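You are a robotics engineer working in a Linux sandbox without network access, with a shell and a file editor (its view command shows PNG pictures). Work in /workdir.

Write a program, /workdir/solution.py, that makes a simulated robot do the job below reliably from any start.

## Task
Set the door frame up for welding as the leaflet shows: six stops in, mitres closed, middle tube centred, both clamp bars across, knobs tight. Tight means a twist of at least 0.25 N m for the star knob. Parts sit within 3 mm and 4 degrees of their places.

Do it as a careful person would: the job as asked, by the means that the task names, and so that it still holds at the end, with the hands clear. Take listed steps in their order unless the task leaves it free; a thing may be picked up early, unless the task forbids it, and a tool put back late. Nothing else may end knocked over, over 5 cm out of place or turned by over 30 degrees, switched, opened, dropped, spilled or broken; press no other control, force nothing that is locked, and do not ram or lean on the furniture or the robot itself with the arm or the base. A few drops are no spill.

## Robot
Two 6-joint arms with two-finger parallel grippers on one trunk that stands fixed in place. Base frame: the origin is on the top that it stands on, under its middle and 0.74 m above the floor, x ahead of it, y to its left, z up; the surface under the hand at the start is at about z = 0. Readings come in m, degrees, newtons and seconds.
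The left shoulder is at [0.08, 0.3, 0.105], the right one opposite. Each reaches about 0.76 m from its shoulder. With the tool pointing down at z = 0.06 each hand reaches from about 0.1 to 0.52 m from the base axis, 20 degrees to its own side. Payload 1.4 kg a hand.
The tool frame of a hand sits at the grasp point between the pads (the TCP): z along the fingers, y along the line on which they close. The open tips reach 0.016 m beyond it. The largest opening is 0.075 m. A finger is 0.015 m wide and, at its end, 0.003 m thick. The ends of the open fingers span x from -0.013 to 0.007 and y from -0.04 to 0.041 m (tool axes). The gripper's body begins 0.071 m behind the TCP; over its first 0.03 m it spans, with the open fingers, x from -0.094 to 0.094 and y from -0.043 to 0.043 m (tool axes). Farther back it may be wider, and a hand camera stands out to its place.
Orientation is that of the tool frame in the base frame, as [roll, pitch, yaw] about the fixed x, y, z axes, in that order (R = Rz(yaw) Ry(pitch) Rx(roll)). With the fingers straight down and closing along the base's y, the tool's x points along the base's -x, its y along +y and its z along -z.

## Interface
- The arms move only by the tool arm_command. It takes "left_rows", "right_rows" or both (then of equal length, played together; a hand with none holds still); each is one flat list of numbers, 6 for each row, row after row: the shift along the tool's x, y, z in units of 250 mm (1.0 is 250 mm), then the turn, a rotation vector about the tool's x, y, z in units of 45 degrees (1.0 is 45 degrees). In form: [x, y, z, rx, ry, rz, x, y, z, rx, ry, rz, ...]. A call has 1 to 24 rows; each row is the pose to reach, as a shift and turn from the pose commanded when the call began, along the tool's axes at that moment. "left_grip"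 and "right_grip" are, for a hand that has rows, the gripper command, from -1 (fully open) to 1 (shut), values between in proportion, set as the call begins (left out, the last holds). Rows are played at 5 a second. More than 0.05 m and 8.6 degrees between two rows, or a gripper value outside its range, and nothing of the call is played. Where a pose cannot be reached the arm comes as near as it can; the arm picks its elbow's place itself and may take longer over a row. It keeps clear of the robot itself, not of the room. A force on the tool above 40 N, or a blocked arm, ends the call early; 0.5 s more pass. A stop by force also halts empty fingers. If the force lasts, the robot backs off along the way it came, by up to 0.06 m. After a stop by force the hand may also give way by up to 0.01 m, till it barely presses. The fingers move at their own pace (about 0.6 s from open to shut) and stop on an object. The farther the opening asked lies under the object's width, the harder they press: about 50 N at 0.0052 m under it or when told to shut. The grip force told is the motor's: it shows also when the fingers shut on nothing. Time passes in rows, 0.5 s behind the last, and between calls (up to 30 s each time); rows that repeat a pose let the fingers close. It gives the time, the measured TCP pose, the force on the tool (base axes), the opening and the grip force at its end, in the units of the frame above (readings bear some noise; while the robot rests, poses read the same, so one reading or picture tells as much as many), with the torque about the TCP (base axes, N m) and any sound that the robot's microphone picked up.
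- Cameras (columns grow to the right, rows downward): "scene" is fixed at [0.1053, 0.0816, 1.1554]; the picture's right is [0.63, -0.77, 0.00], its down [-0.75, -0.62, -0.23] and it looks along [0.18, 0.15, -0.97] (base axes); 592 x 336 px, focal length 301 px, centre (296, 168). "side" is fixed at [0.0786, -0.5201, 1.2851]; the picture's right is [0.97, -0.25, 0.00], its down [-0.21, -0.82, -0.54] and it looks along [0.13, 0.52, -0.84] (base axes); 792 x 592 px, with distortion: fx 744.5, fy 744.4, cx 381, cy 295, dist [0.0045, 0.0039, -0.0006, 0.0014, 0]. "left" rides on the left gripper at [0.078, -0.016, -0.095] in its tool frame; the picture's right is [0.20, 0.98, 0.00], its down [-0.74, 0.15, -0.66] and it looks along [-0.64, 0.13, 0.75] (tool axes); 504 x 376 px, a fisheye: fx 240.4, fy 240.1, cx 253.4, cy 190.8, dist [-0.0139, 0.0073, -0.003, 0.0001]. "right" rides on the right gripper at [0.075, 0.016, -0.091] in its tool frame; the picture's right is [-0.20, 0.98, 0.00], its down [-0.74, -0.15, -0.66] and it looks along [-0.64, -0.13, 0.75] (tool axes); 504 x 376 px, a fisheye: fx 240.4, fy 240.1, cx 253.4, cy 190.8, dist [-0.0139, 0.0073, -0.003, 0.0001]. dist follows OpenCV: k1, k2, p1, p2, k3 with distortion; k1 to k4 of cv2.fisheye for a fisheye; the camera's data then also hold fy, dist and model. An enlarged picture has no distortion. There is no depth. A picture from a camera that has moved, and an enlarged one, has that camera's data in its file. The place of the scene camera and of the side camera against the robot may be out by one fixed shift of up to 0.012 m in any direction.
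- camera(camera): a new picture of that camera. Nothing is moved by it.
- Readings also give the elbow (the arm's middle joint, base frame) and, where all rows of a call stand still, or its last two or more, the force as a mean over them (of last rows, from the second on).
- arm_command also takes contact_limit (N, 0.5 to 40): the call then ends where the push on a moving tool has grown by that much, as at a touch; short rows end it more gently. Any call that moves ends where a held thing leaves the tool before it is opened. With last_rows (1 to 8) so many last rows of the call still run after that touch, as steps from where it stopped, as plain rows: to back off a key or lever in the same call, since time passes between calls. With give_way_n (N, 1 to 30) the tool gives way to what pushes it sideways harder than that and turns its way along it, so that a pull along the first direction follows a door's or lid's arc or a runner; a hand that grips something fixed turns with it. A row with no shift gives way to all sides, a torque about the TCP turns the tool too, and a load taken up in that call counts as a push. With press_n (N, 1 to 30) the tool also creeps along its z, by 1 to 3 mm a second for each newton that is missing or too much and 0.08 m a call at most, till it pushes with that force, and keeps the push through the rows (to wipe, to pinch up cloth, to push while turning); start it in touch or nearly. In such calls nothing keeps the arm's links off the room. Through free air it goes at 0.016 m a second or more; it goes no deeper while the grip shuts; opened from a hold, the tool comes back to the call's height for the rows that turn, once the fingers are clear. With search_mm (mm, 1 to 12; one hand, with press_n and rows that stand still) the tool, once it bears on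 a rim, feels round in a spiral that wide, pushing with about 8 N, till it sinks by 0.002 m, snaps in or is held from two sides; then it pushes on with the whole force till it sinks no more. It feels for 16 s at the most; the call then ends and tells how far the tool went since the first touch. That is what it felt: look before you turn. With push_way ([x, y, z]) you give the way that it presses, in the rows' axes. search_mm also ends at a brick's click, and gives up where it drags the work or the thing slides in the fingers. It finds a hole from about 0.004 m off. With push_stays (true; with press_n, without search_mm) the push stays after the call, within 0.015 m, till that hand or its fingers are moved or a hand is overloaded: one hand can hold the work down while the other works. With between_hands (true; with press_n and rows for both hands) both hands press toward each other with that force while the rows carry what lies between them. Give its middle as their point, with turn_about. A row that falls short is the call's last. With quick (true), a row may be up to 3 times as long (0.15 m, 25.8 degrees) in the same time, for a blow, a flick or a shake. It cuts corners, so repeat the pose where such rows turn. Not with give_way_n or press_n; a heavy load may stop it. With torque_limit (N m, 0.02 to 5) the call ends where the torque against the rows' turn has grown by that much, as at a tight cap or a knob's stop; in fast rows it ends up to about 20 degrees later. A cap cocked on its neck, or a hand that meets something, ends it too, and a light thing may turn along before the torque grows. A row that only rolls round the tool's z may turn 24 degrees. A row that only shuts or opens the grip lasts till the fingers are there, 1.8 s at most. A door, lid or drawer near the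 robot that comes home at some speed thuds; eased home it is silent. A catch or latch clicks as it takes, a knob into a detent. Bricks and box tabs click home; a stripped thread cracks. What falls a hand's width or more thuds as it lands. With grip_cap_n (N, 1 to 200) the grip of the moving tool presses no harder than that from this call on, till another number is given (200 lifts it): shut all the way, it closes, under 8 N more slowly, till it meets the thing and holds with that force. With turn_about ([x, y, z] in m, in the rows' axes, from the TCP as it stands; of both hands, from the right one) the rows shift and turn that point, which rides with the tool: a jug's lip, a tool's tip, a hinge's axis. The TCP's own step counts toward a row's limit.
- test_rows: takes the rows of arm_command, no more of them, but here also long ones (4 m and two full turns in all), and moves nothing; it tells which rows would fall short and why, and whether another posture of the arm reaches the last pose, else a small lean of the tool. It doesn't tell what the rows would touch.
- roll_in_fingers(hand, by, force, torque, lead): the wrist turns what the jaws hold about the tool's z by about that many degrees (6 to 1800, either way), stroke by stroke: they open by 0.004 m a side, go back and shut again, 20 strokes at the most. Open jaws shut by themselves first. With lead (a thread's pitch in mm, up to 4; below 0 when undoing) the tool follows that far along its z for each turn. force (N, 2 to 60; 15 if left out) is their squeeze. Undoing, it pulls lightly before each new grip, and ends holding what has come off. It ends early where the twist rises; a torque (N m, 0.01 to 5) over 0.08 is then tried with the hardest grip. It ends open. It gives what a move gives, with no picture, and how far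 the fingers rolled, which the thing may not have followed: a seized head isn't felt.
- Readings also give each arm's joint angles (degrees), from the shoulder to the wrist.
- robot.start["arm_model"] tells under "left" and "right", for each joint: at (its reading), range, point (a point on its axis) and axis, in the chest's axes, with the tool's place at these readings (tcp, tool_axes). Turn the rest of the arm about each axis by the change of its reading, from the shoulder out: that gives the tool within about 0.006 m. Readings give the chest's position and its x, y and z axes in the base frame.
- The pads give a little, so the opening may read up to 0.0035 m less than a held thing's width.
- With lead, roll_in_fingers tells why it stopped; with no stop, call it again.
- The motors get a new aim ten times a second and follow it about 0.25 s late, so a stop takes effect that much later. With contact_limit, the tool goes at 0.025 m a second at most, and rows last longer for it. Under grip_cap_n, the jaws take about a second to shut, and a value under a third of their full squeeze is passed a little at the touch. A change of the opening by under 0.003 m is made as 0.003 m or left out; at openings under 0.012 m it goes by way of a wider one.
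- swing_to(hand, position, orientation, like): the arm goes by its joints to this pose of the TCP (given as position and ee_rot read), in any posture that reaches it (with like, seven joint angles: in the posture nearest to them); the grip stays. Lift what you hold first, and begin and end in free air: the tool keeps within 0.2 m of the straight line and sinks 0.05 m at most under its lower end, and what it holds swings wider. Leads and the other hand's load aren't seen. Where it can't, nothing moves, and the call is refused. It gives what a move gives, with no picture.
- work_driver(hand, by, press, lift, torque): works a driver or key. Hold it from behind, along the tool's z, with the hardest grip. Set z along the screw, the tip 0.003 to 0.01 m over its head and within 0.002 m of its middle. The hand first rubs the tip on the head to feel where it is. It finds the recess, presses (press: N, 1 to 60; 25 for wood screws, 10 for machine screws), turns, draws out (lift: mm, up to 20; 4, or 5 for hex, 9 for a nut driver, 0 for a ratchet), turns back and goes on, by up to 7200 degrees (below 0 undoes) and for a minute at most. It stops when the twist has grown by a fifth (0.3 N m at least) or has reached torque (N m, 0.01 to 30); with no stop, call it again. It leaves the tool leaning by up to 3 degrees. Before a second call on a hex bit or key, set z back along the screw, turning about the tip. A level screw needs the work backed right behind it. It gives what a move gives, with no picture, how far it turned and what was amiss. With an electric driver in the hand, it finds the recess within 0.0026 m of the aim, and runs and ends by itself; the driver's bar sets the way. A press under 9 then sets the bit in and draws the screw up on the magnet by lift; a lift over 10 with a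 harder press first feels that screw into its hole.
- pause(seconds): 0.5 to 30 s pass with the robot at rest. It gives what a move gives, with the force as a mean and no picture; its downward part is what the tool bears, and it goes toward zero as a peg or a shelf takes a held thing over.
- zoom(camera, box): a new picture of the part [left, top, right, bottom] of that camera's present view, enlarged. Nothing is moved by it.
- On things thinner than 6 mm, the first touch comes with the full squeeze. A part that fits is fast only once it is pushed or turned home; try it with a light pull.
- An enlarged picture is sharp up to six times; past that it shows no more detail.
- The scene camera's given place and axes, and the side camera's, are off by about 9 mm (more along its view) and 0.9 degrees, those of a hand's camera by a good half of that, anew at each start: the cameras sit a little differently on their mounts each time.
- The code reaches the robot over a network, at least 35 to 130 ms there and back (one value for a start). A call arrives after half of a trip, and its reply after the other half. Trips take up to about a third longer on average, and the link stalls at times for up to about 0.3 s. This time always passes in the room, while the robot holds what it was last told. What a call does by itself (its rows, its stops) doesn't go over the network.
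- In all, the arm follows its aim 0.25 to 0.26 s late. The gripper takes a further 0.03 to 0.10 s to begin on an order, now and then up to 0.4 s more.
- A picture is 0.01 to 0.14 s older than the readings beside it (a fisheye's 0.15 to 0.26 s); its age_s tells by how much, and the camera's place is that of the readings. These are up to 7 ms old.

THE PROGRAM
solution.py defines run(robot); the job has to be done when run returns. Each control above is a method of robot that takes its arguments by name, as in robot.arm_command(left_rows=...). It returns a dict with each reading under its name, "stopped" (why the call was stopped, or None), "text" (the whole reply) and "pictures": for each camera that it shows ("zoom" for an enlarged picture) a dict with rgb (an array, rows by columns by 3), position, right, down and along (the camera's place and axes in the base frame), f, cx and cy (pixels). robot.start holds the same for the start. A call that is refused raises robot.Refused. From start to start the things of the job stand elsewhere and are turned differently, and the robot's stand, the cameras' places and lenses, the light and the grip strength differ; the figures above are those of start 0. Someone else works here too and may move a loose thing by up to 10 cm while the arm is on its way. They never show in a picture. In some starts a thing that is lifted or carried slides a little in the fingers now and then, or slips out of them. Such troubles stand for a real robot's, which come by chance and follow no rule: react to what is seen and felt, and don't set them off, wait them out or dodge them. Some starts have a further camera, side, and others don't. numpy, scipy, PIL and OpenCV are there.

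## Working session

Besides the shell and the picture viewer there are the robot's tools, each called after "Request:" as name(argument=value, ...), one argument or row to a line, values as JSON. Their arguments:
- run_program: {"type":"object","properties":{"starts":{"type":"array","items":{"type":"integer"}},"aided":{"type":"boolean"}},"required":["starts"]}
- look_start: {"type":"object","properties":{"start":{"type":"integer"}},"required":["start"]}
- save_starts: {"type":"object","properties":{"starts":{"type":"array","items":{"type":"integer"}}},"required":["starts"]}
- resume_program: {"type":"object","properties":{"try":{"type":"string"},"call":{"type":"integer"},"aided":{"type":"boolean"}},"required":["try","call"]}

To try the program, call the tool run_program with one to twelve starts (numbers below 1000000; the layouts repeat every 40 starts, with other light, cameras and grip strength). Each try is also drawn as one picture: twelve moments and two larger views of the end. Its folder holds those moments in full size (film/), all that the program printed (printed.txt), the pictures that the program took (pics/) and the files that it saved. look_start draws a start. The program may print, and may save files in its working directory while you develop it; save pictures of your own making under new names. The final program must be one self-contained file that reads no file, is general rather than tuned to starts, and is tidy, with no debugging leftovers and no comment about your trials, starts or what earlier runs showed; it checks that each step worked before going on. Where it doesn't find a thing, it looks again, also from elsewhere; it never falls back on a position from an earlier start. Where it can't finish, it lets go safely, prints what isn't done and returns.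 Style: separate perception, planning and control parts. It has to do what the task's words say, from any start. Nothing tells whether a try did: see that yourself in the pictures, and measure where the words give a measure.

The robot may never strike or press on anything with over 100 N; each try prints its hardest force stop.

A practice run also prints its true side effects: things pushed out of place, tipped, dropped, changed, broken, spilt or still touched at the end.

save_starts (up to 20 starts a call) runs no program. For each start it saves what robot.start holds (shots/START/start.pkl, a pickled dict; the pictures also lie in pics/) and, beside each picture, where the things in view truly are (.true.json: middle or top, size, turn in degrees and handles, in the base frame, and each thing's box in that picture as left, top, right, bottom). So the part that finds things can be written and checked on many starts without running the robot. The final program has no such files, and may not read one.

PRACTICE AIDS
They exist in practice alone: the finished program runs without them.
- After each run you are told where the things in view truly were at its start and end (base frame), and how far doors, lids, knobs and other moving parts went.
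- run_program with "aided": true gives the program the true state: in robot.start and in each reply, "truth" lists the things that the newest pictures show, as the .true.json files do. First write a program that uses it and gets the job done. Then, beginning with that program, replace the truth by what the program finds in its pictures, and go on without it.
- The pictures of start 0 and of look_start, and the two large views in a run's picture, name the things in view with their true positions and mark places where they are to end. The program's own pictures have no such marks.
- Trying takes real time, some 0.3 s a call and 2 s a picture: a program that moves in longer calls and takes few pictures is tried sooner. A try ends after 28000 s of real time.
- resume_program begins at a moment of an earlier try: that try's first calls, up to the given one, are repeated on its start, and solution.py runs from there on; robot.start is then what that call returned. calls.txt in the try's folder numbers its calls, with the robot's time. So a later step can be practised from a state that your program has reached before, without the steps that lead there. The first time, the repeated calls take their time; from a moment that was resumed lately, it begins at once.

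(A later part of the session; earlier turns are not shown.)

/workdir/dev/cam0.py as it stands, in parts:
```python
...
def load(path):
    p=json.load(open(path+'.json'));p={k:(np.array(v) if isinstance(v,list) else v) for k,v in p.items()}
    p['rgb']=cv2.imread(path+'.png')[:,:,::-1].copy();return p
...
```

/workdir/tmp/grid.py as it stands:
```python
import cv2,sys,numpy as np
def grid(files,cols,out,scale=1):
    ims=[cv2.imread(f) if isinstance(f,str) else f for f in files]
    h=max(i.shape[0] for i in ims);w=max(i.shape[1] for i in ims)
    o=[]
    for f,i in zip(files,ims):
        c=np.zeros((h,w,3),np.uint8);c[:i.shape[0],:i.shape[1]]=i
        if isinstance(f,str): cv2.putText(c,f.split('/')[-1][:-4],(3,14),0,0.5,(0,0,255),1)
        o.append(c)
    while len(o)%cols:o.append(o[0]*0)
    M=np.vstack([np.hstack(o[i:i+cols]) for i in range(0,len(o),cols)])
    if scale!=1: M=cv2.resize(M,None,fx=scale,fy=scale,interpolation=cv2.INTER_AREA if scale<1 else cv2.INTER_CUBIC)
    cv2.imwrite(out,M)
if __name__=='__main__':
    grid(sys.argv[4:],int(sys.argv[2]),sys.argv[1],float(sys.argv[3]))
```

View /workdir/tmp/a.png

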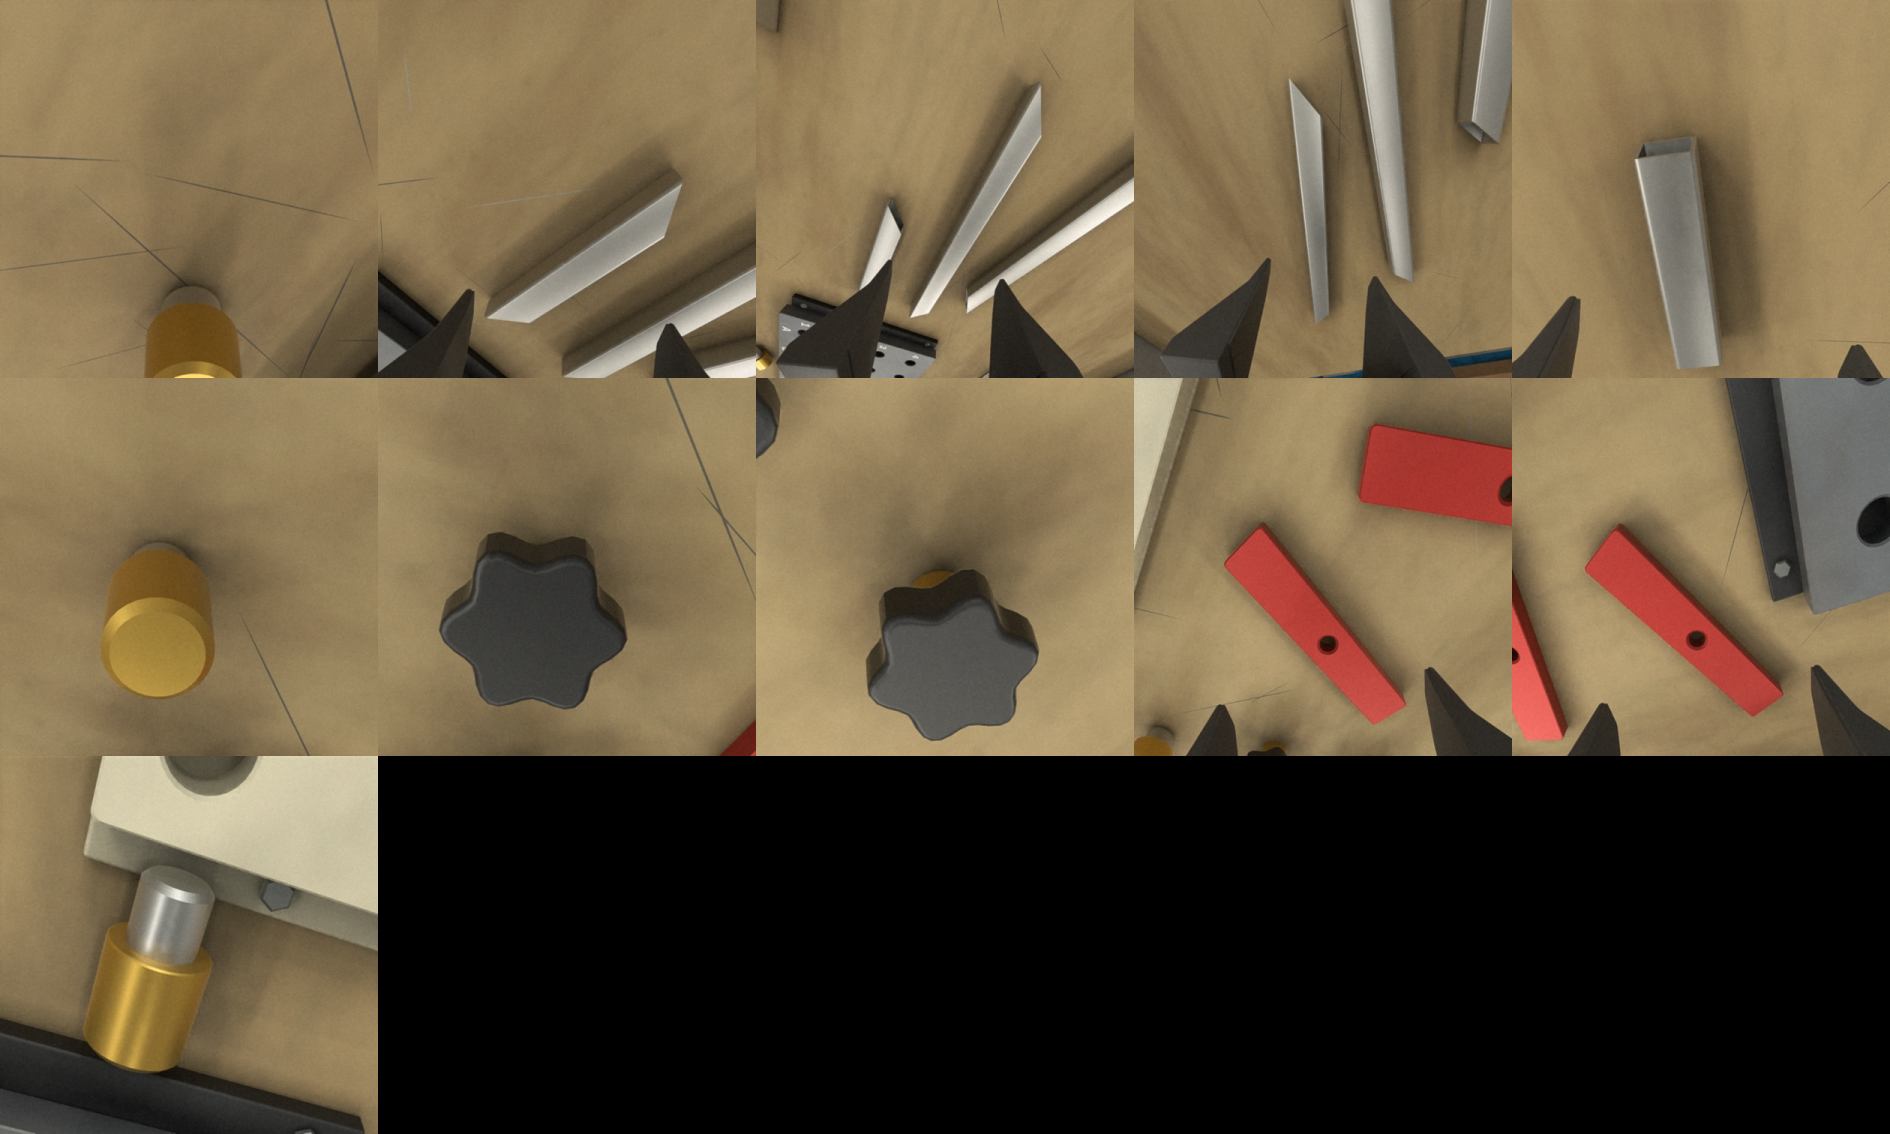

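```bash
cd /workdir && cat > tmp/v2.py <<'EOF'
import sys,pickle,cv2,numpy as np
sys.path.insert(0,'tmp')
from grid import grid
D=pickle.load(open(sys.argv[1],'rb'))
T=D['scene'][1]
grid([T[3*i+j]['rgb'][:,:,::-1] for j in range(3) for i in range(3)],3,'tmp/b.png',1)
print([(t['f'],t['cx'],t['cy'],t['rgb'].shape) for t in T])
EOF
python3 tmp/v2.py runs/012_start1/d.pkl
```

```text
[(1073.9, 888.0, 504.0, (336, 592, 3)), (1073.9, 888.0, 168.0, (336, 592, 3)), (1073.9, 888.0, -168.0, (336, 592, 3)), (1073.5, 296.0, 503.8, (336, 592, 3)), (1073.5, 296.0, 168.0, (336, 592, 3)), (1073.5, 296.0, -167.8, (336, 592, 3)), (1073.9, -296.0, 504.0, (336, 592, 3)), (1073.9, -296.0, 168.0, (336, 592, 3)), (1073.9, -296.0, -168.0, (336, 592, 3))]
```

View /workdir/tmp/b.png

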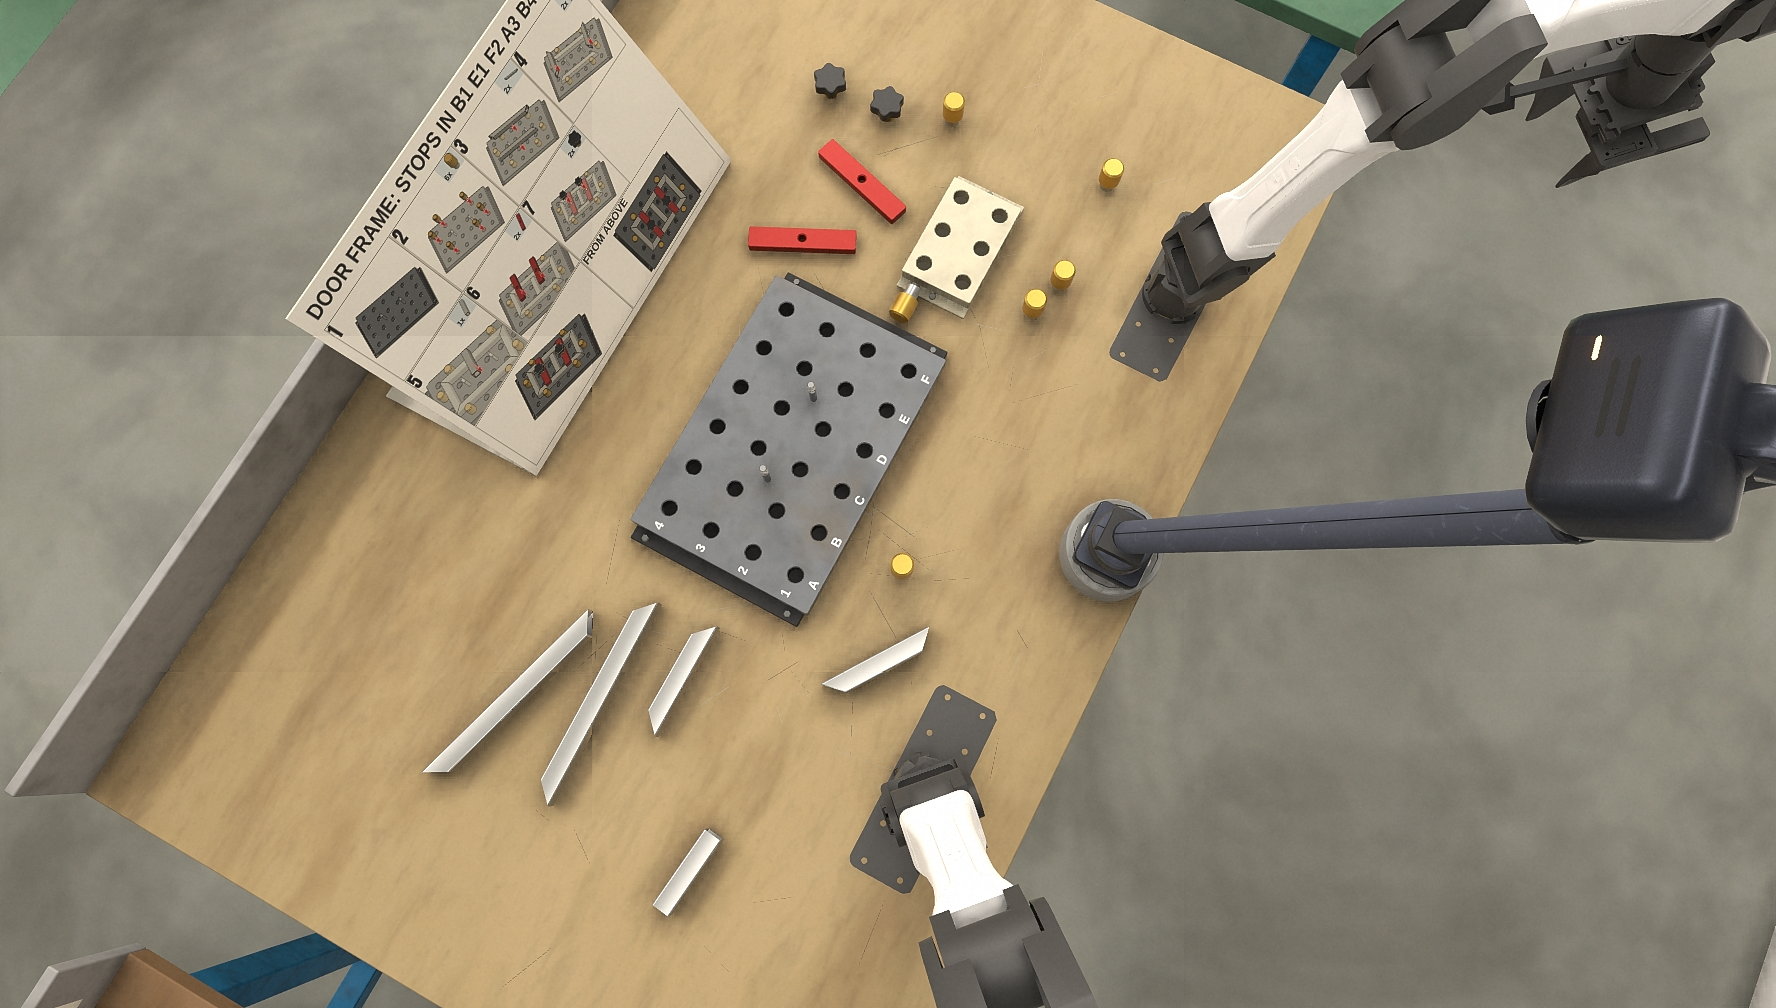

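Request:
run_program(
  starts=[5,9,10,12,13,25],
  aided=true,
)

```text
start 5: the program ran to its end; ended at 187 s after 125 calls; force stops 0; side effects: none; picture: runs/013_start5/film.png
truly, at the start (base frame, m): round stop middle [0.129, -0.091, 0.021], turned -177.0 degrees; round stop middle [0.151, 0.159, 0.021], turned -141.0 degrees; round stop middle [0.297, 0.059, 0.012], turned 178.0 degrees; round stop middle [0.214, -0.082, 0.021], turned 117.0 degrees; round stop middle [0.345, 0.053, 0.021], turned 27.0 degrees; round stop middle [0.394, -0.075, 0.021], turned 41.0 degrees; long frame tube middle [0.482, 0.541, 0.01], turned 117.0 degrees; long frame tube middle [0.387, 0.569, 0.01], turned -86.0 degrees; short frame tube middle [0.208, 0.408, 0.01], turned -98.0 degrees; short frame tube middle [0.288, 0.567, 0.01], turned 42.0 degrees; middle tube middle [0.253, 0.684, 0.01], turned -54.0 degrees; clamp bar middle [0.564, -0.113, 0.006], turned -5.0 degrees; clamp bar middle [0.462, -0.079, 0.006], turned 161.0 degrees; star knob middle [0.524, 0.221, 0.015], turned -82.0 degrees; star knob middle [0.408, 0.054, 0.015], turned -61.0 degrees
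truly, at the end (base frame, m): round stop middle [0.129, -0.091, 0.021], turned -177.0 degrees; round stop middle [0.151, 0.159, 0.021], turned -141.0 degrees; round stop middle [0.297, 0.059, 0.012], turned 178.0 degrees; round stop middle [0.214, -0.082, 0.021], turned 117.0 degrees; round stop middle [0.345, 0.053, 0.021], turned 27.0 degrees; round stop middle [0.394, -0.075, 0.021], turned 41.0 degrees; long frame tube middle [0.482, 0.541, 0.01], turned 117.0 degrees; long frame tube middle [0.387, 0.569, 0.01], turned -86.0 degrees; short frame tube middle [0.208, 0.408, 0.01], turned -98.0 degrees; short frame tube middle [0.288, 0.567, 0.01], turned 42.0 degrees; middle tube middle [0.253, 0.684, 0.01], turned -54.0 degrees; clamp bar middle [0.564, -0.113, 0.006], turned -5.0 degrees; clamp bar middle [0.462, -0.079, 0.006], turned 161.0 degrees; star knob middle [0.524, 0.221, 0.015], turned -82.0 degrees; star knob middle [0.408, 0.054, 0.015], turned -61.0 degrees

start 9: the program ran to its end; ended at 198 s after 128 calls; force stops 0; side effects: none; picture: runs/013_start9/film.png
truly, at the start (base frame, m): round stop middle [0.274, -0.344, 0.012], turned 178.0 degrees; round stop middle [0.368, -0.617, 0.021], turned 35.0 degrees; round stop middle [0.428, -0.394, 0.021], turned -128.0 degrees; round stop middle [0.202, -0.462, 0.021], turned -144.0 degrees; round stop middle [0.219, -0.208, 0.021], turned 92.0 degrees; round stop middle [0.132, -0.188, 0.021], turned -140.0 degrees; long frame tube middle [0.55, 0.2, 0.01], turned 156.0 degrees; long frame tube middle [0.373, 0.165, 0.01], turned -88.0 degrees; short frame tube middle [0.316, 0.103, 0.01], turned -96.0 degrees; short frame tube middle [0.249, 0.33, 0.01],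 turned -114.0 degrees; middle tube middle [0.156, -0.043, 0.01], turned -47.0 degrees; clamp bar middle [0.613, -0.461, 0.006], turned -29.0 degrees; clamp bar middle [0.513, -0.428, 0.006], turned 25.0 degrees; star knob middle [0.169, -0.544, 0.015], turned -154.0 degrees; star knob middle [0.415, -0.459, 0.015], turned 52.0 degrees
truly, at the end (base frame, m): round stop middle [0.274, -0.344, 0.012], turned 178.0 degrees; round stop middle [0.368, -0.617, 0.021], turned 35.0 degrees; round stop middle [0.428, -0.394, 0.021], turned -128.0 degrees; round stop middle [0.202, -0.462, 0.021], turned -144.0 degrees; round stop middle [0.219, -0.208, 0.021], turned 92.0 degrees; round stop middle [0.132, -0.188, 0.021], turned -140.0 degrees; long frame tube middle [0.55, 0.2, 0.01], turned 156.0 degrees; long frame tube middle [0.373, 0.165, 0.01], turned -88.0 degrees; short frame tube middle [0.316, 0.103, 0.01], turned -96.0 degrees; short frame tube middle [0.249, 0.33, 0.01], turned -114.0 degrees; middle tube middle [0.156, -0.043, 0.01], turned -47.0 degrees; clamp bar middle [0.613, -0.461, 0.006], turned -29.0 degrees; clamp bar middle [0.513, -0.428, 0.006], turned 25.0 degrees; star knob middle [0.169, -0.544, 0.015], turned -154.0 degrees; star knob middle [0.415, -0.459, 0.015], turned 52.0 degrees

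start 10: the program ran to its end; ended at 180 s after 117 calls; force stops 0; side effects: none; picture: runs/013_start10/film.png
truly, at the start (base frame, m): round stop middle [0.131, -0.066, 0.021], turned -51.0 degrees; round stop middle [0.136, 0.215, 0.021], turned 13.0 degrees; round stop middle [0.081, 0.157, 0.021], turned 99.0 degrees; round stop middle [0.215, -0.045, 0.021], turned 5.0 degrees; round stop middle [0.264, -0.152, 0.012], turned 1.0 degrees; round stop middle [0.555, -0.117, 0.021], turned 126.0 degrees; long frame tube middle [0.565, 0.523, 0.01], turned 147.0 degrees; long frame tube middle [0.398, 0.561, 0.01], turned -91.0 degrees; short frame tube middle [0.334, 0.512, 0.01], turned -85.0 degrees; short frame tube middle [0.139, 0.448, 0.01], turned 102.0 degrees; middle tube middle [0.379, 0.738, 0.01], turned 148.0 degrees; clamp bar middle [0.473, 0.081, 0.006], turned 172.0 degrees; clamp bar middle [0.541, -0.04, 0.006], turned -89.0 degrees; star knob middle [0.271, 0.059, 0.015], turned -14.0 degrees; star knob middle [0.418, -0.122, 0.015], turned -120.0 degrees; door frame leaflet middle [0.609, 0.225, 0.133], turned -91.0 degrees
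truly, at the end (base frame, m): round stop middle [0.131, -0.066, 0.021], turned -51.0 degrees; round stop middle [0.136, 0.215, 0.021], turned 13.0 degrees; round stop middle [0.081, 0.157, 0.021], turned 99.0 degrees; round stop middle [0.215, -0.045, 0.021], turned 5.0 degrees; round stop middle [0.264, -0.152, 0.012], turned 1.0 degrees; round stop middle [0.555, -0.117, 0.021], turned 126.0 degrees; long frame tube middle [0.603, 0.561, 0.01], turned 147.0 degrees; long frame tube middle [0.398, 0.561, 0.01], turned -91.0 degrees; short frame tube middle [0.334, 0.512, 0.01], turned -85.0 degrees; short frame tube middle [0.139, 0.448, 0.01], turned 102.0 degrees; middle tube middle [0.379, 0.738, 0.01], turned 148.0 degrees; clamp bar middle [0.473, 0.081, 0.006], turned 172.0 degrees; clamp bar middle [0.541, -0.04, 0.006], turned -89.0 degrees; star knob middle [0.271, 0.059, 0.015], turned -14.0 degrees; star knob middle [0.418, -0.122, 0.015], turned -120.0 degrees

start 12: the program ran to its end; ended at 172 s after 113 calls; force stops 0; side effects: none; picture: runs/013_start12/film.png
truly, at the start (base frame, m): round stop middle [0.297, -0.251, 0.021], turned 163.0 degrees; round stop middle [0.18, -0.129, 0.021], turned 132.0 degrees; round stop middle [0.214, 0.008, 0.021], turned 92.0 degrees; round stop middle [0.134, -0.192, 0.012], turned -62.0 degrees; round stop middle [0.195, -0.262, 0.021], turned -92.0 degrees; round stop middle [0.143, -0.373, 0.021], turned 157.0 degrees; long frame tube middle [0.516, 0.24, 0.01], turned 82.0 degrees; long frame tube middle [0.43, 0.263, 0.01], turned -104.0 degrees; short frame tube middle [0.32, 0.207, 0.01], turned -78.0 degrees; short frame tube middle [0.198, 0.215, 0.01], turned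 -27.0 degrees; middle tube middle [0.178, -0.065, 0.01], turned 162.0 degrees; clamp bar middle [0.518, -0.272, 0.006], turned -98.0 degrees; clamp bar middle [0.486, -0.368, 0.006], turned 138.0 degrees; star knob middle [0.263, -0.434, 0.015], turned -61.0 degrees; star knob middle [0.5, -0.202, 0.015], turned 46.0 degrees; door frame leaflet middle [0.666, 0.01, 0.133], turned -88.0 degrees
truly, at the end (base frame, m): round stop middle [0.297, -0.251, 0.021], turned 163.0 degrees; round stop middle [0.18, -0.129, 0.021], turned 132.0 degrees; round stop middle [0.214, 0.008, 0.021], turned 92.0 degrees; round stop middle [0.134, -0.192, 0.012], turned -62.0 degrees; round stop middle [0.195, -0.262, 0.021], turned -92.0 degrees; round stop middle [0.143, -0.373, 0.021], turned 157.0 degrees; long frame tube middle [0.516, 0.24, 0.01], turned 82.0 degrees; long frame tube middle [0.43, 0.263, 0.01], turned -104.0 degrees; short frame tube middle [0.32, 0.207, 0.01], turned -78.0 degrees; short frame tube middle [0.198, 0.215, 0.01], turned -27.0 degrees; middle tube middle [0.178, -0.065, 0.01], turned 162.0 degrees; clamp bar middle [0.518, -0.272, 0.006], turned -98.0 degrees; clamp bar middle [0.486, -0.368, 0.006], turned 138.0 degrees; star knob middle [0.263, -0.434, 0.015], turned -61.0 degrees; star knob middle [0.5, -0.202, 0.015], turned 46.0 degrees

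start 13: the program ran to its end; ended at 205 s after 130 calls; force stops 0; side effects: none; picture: runs/013_start13/film.png
truly, at the start (base frame, m): round stop middle [0.184, 0.092, 0.021], turned 131.0 degrees; round stop middle [0.385, -0.043, 0.021], turned 132.0 degrees; round stop middle [0.236, -0.163, 0.012], turned 173.0 degrees; round stop middle [0.093, 0.074, 0.021], turned -45.0 degrees; round stop middle [0.339, -0.161, 0.021], turned 150.0 degrees; round stop middle [0.46, 0.027, 0.021], turned 120.0 degrees; long frame tube middle [0.527, 0.625, 0.01], turned -126.0 degrees; long frame tube middle [0.403, 0.57, 0.01], turned -97.0 degrees; short frame tube middle [0.298, 0.502, 0.01], turned -100.0 degrees; short frame tube middle [0.149, 0.466, 0.01], turned 168.0 degrees; middle tube middle [0.171, 0.644, 0.01], turned 122.0 degrees; clamp bar middle [0.57, -0.056, 0.006], turned -141.0 degrees; clamp bar middle [0.508, 0.201, 0.006], turned 176.0 degrees; star knob middle [0.471, -0.068, 0.015], turned 108.0 degrees; star knob middle [0.409, -0.26, 0.015], turned -124.0 degrees; door frame leaflet middle [0.646, 0.252, 0.133], turned -90.0 degrees
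truly, at the end (base frame, m): round stop middle [0.184, 0.092, 0.021], turned 131.0 degrees; round stop middle [0.385, -0.043, 0.021], turned 132.0 degrees; round stop middle [0.236, -0.163, 0.012], turned 173.0 degrees; round stop middle [0.093, 0.074, 0.021], turned -45.0 degrees; round stop middle [0.339, -0.161, 0.021], turned 150.0 degrees; round stop middle [0.46, 0.027, 0.021], turned 120.0 degrees; long frame tube middle [0.527, 0.625, 0.01], turned -126.0 degrees; long frame tube middle [0.403, 0.57, 0.01], turned -97.0 degrees; short frame tube middle [0.298, 0.502, 0.01], turned -100.0 degrees; short frame tube middle [0.149, 0.466, 0.01], turned 168.0 degrees; middle tube middle [0.171, 0.644, 0.01], turned 122.0 degrees; clamp bar middle [0.57, -0.056, 0.006], turned -141.0 degrees; clamp bar middle [0.508, 0.201, 0.006], turned 176.0 degrees; star knob middle [0.471, -0.068, 0.015], turned 108.0 degrees; star knob middle [0.409, -0.26, 0.015], turned -124.0 degrees

start 25: the program ran to its end; ended at 183 s after 119 calls; force stops 0; side effects: none; picture: runs/013_start25/film.png
truly, at the start (base frame, m): round stop middle [0.195, -0.029, 0.021], turned -96.0 degrees; round stop middle [0.128, -0.401, 0.021], turned -176.0 degrees; round stop middle [0.202, -0.254, 0.021], turned -78.0 degrees; round stop middle [0.401, -0.379, 0.021], turned -69.0 degrees; round stop middle [0.152, -0.255, 0.021], turned 87.0 degrees; round stop middle [0.382, -0.614, 0.021], turned -95.0 degrees; long frame tube middle [0.546, 0.223, 0.01], turned 41.0 degrees; long frame tube middle [0.386, 0.164, 0.01], turned -88.0 degrees; short frame tube middle [0.33, 0.12, 0.01], turned -90.0 degrees; short frame tube middle [0.199, 0.115, 0.01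], turned -92.0 degrees; middle tube middle [0.512, 0.048, 0.01], turned 17.0 degrees; clamp bar middle [0.44, -0.583, 0.006], turned 176.0 degrees; clamp bar middle [0.477, -0.458, 0.006], turned -58.0 degrees; star knob middle [0.289, -0.525, 0.015], turned 109.0 degrees; star knob middle [0.504, -0.357, 0.015], turned -74.0 degrees
truly, at the end (base frame, m): round stop middle [0.195, -0.029, 0.021], turned -96.0 degrees; round stop middle [0.128, -0.401, 0.021], turned -176.0 degrees; round stop middle [0.202, -0.254, 0.021], turned -78.0 degrees; round stop middle [0.401, -0.379, 0.021], turned -69.0 degrees; round stop middle [0.152, -0.255, 0.021], turned 87.0 degrees; round stop middle [0.382, -0.614, 0.021], turned -95.0 degrees; long frame tube middle [0.546, 0.223, 0.01], turned 41.0 degrees; long frame tube middle [0.386, 0.164, 0.01], turned -88.0 degrees; short frame tube middle [0.33, 0.12, 0.01], turned -90.0 degrees; short frame tube middle [0.199, 0.115, 0.01], turned -92.0 degrees; middle tube middle [0.512, 0.048, 0.01], turned 17.0 degrees; clamp bar middle [0.44, -0.583, 0.006], turned 176.0 degrees; clamp bar middle [0.477, -0.458, 0.006], turned -58.0 degrees; star knob middle [0.289, -0.525, 0.015], turned 109.0 degrees; star knob middle [0.504, -0.357, 0.015], turned -74.0 degrees
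```

```bash
cd /workdir
cat > tmp/v3.py <<'EOF'
import sys,pickle,cv2,numpy as np,glob
sys.path.insert(0,'tmp')
from grid import grid
ims=[]
for f in sorted(glob.glob('runs/013_*/d.pkl')):
    D=pickle.load(open(f,'rb'))
    for kind in ('stop','long','short','middle','knob','bar'):
        c=[c for c in D['close'] if kind in c['t']['name']]
        c.sort(key=lambda c:c['t']['centre'][2])
        ims.append(c[0]['pic']['rgb'][:,:,::-1] if c else np.zeros((504,504,3),np.uint8))
grid(ims,6,'tmp/a.png',0.6)
EOF
python3 tmp/v3.py
```

```text
(no output)
```

View /workdir/tmp/a.png

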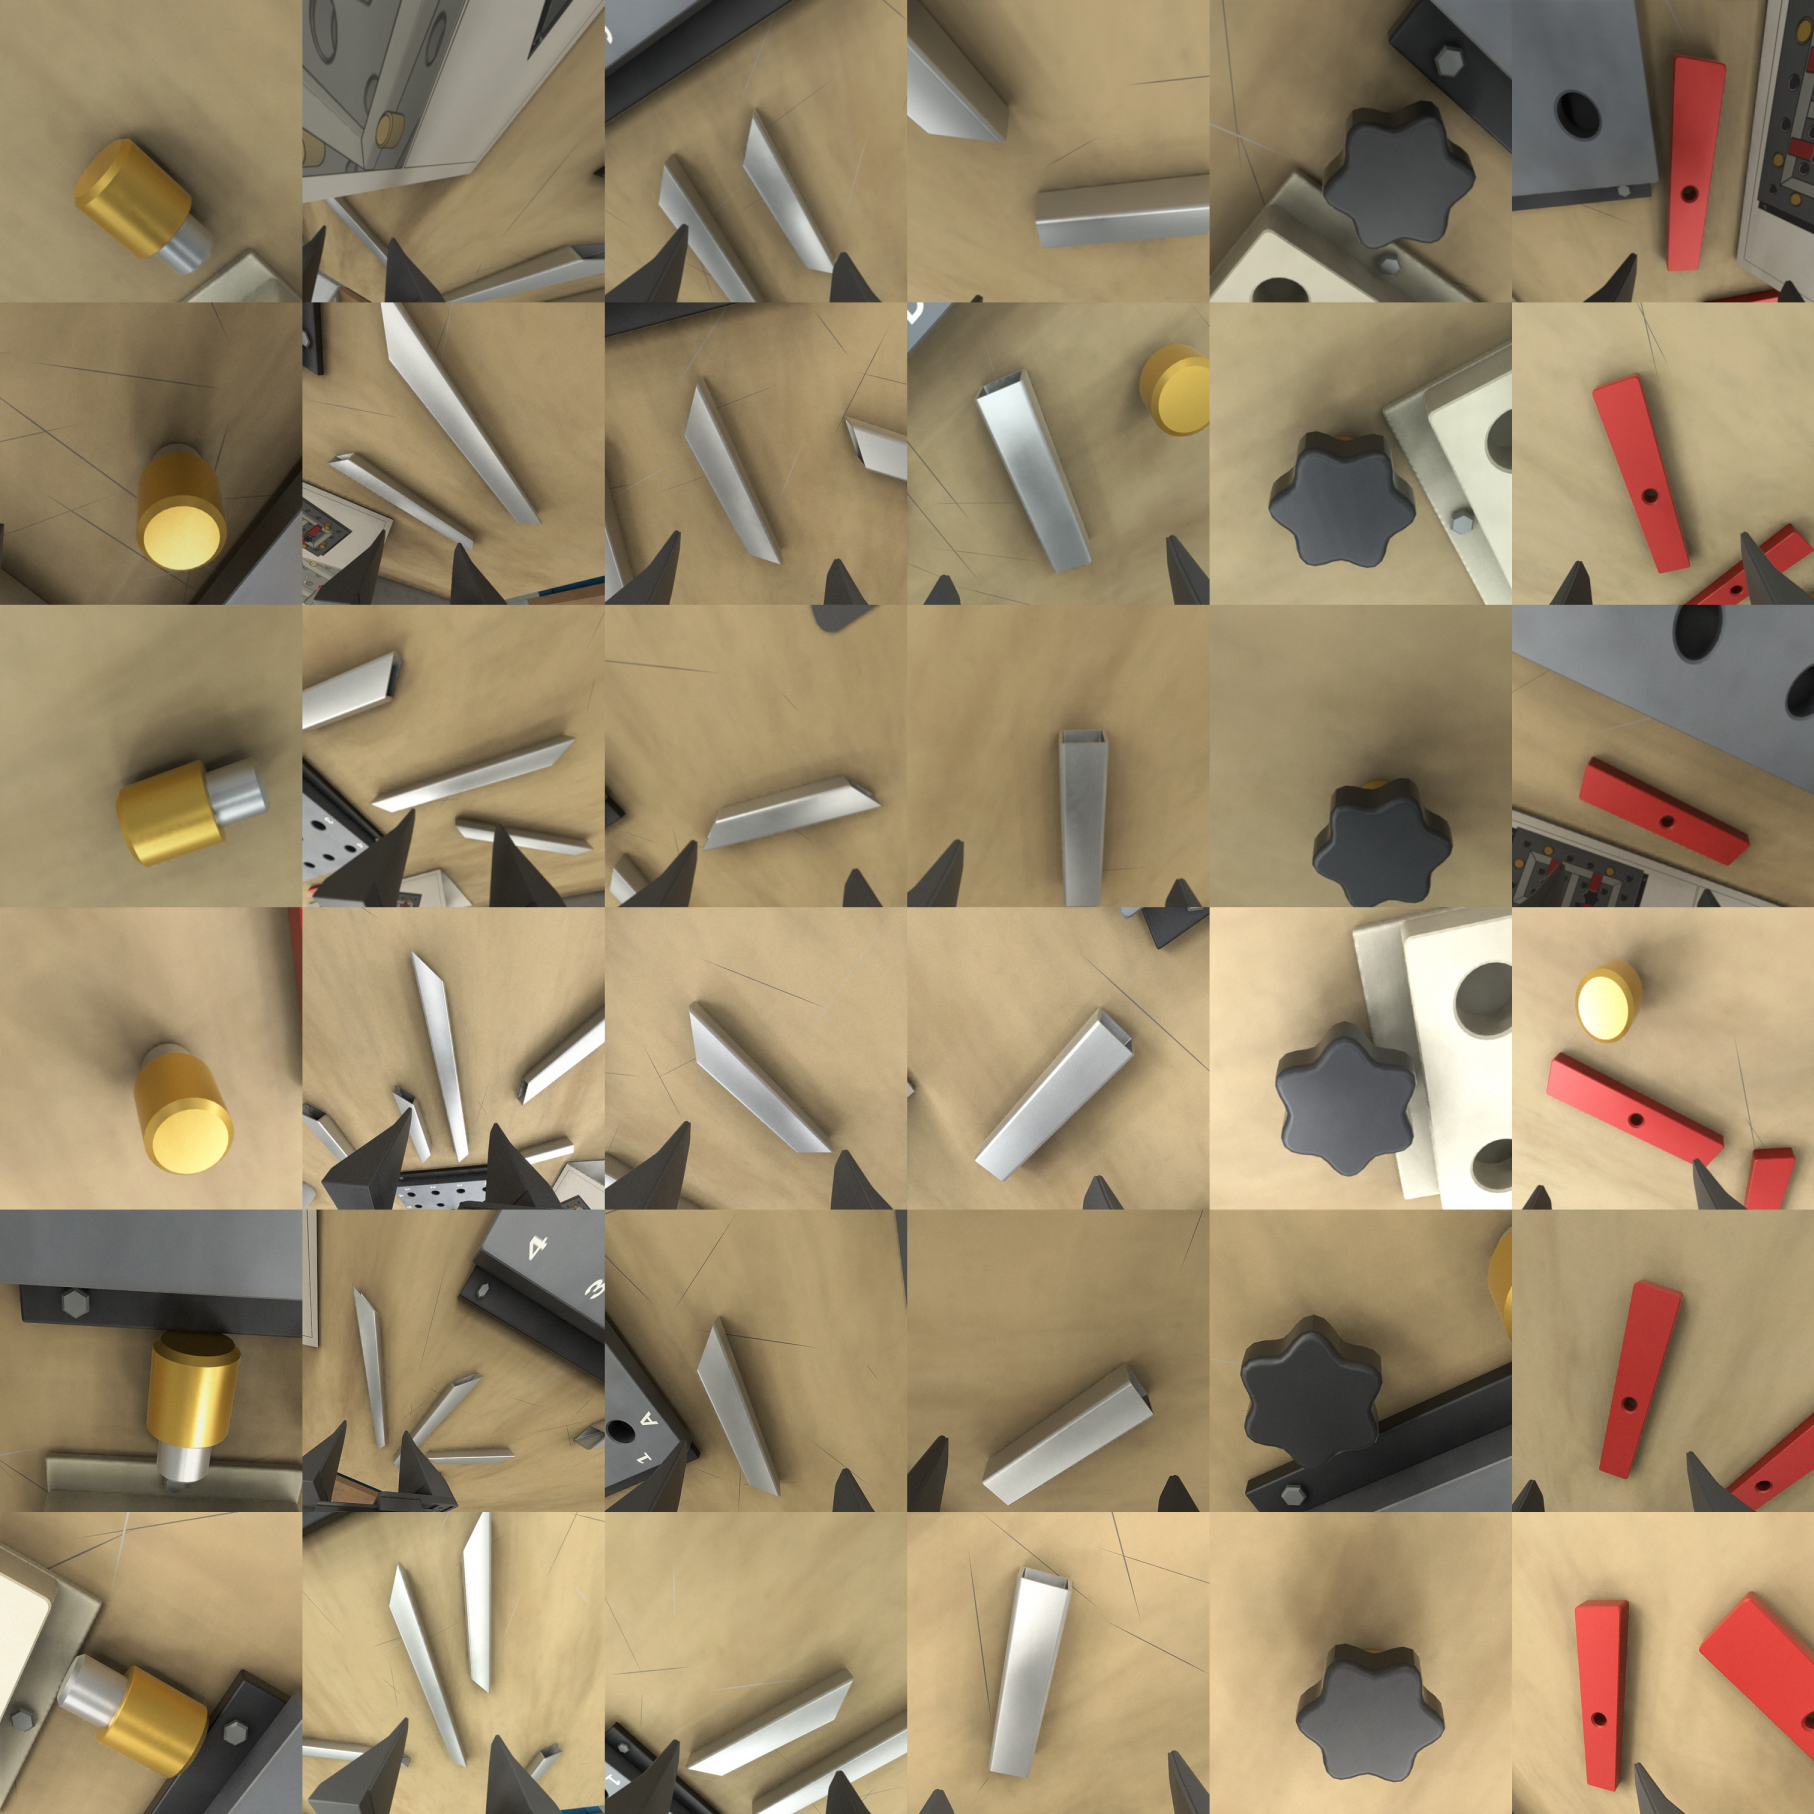

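```bash
cd /workdir && cat > tmp/v4.py <<'EOF'
import sys,pickle,cv2,numpy as np,glob
sys.path.insert(0,'tmp')
from grid import grid
F=sorted(glob.glob('runs/013_*/d.pkl'))
def get(i,kind,box):
    D=pickle.load(open(F[i],'rb'));c=[c for c in D['close'] if kind in c['t']['name']];c.sort(key=lambda c:c['t']['centre'][2])
    im=c[0]['pic']['rgb'][box[1]:box[1]+box[2],box[0]:box[0]+box[2],::-1]
    return cv2.resize(im,(600,600),interpolation=cv2.INTER_CUBIC)
grid([get(2,'stop',(180,200,290)),get(4,'stop',(170,180,300)),get(1,'middle',(90,90,180)),get(2,'middle',(210,180,160)),get(1,'knob',(80,190,280)),get(4,'bar',(120,270,110))],3,'tmp/a.png')
EOF
python3 tmp/v4.py
```

```text
(no output)
```

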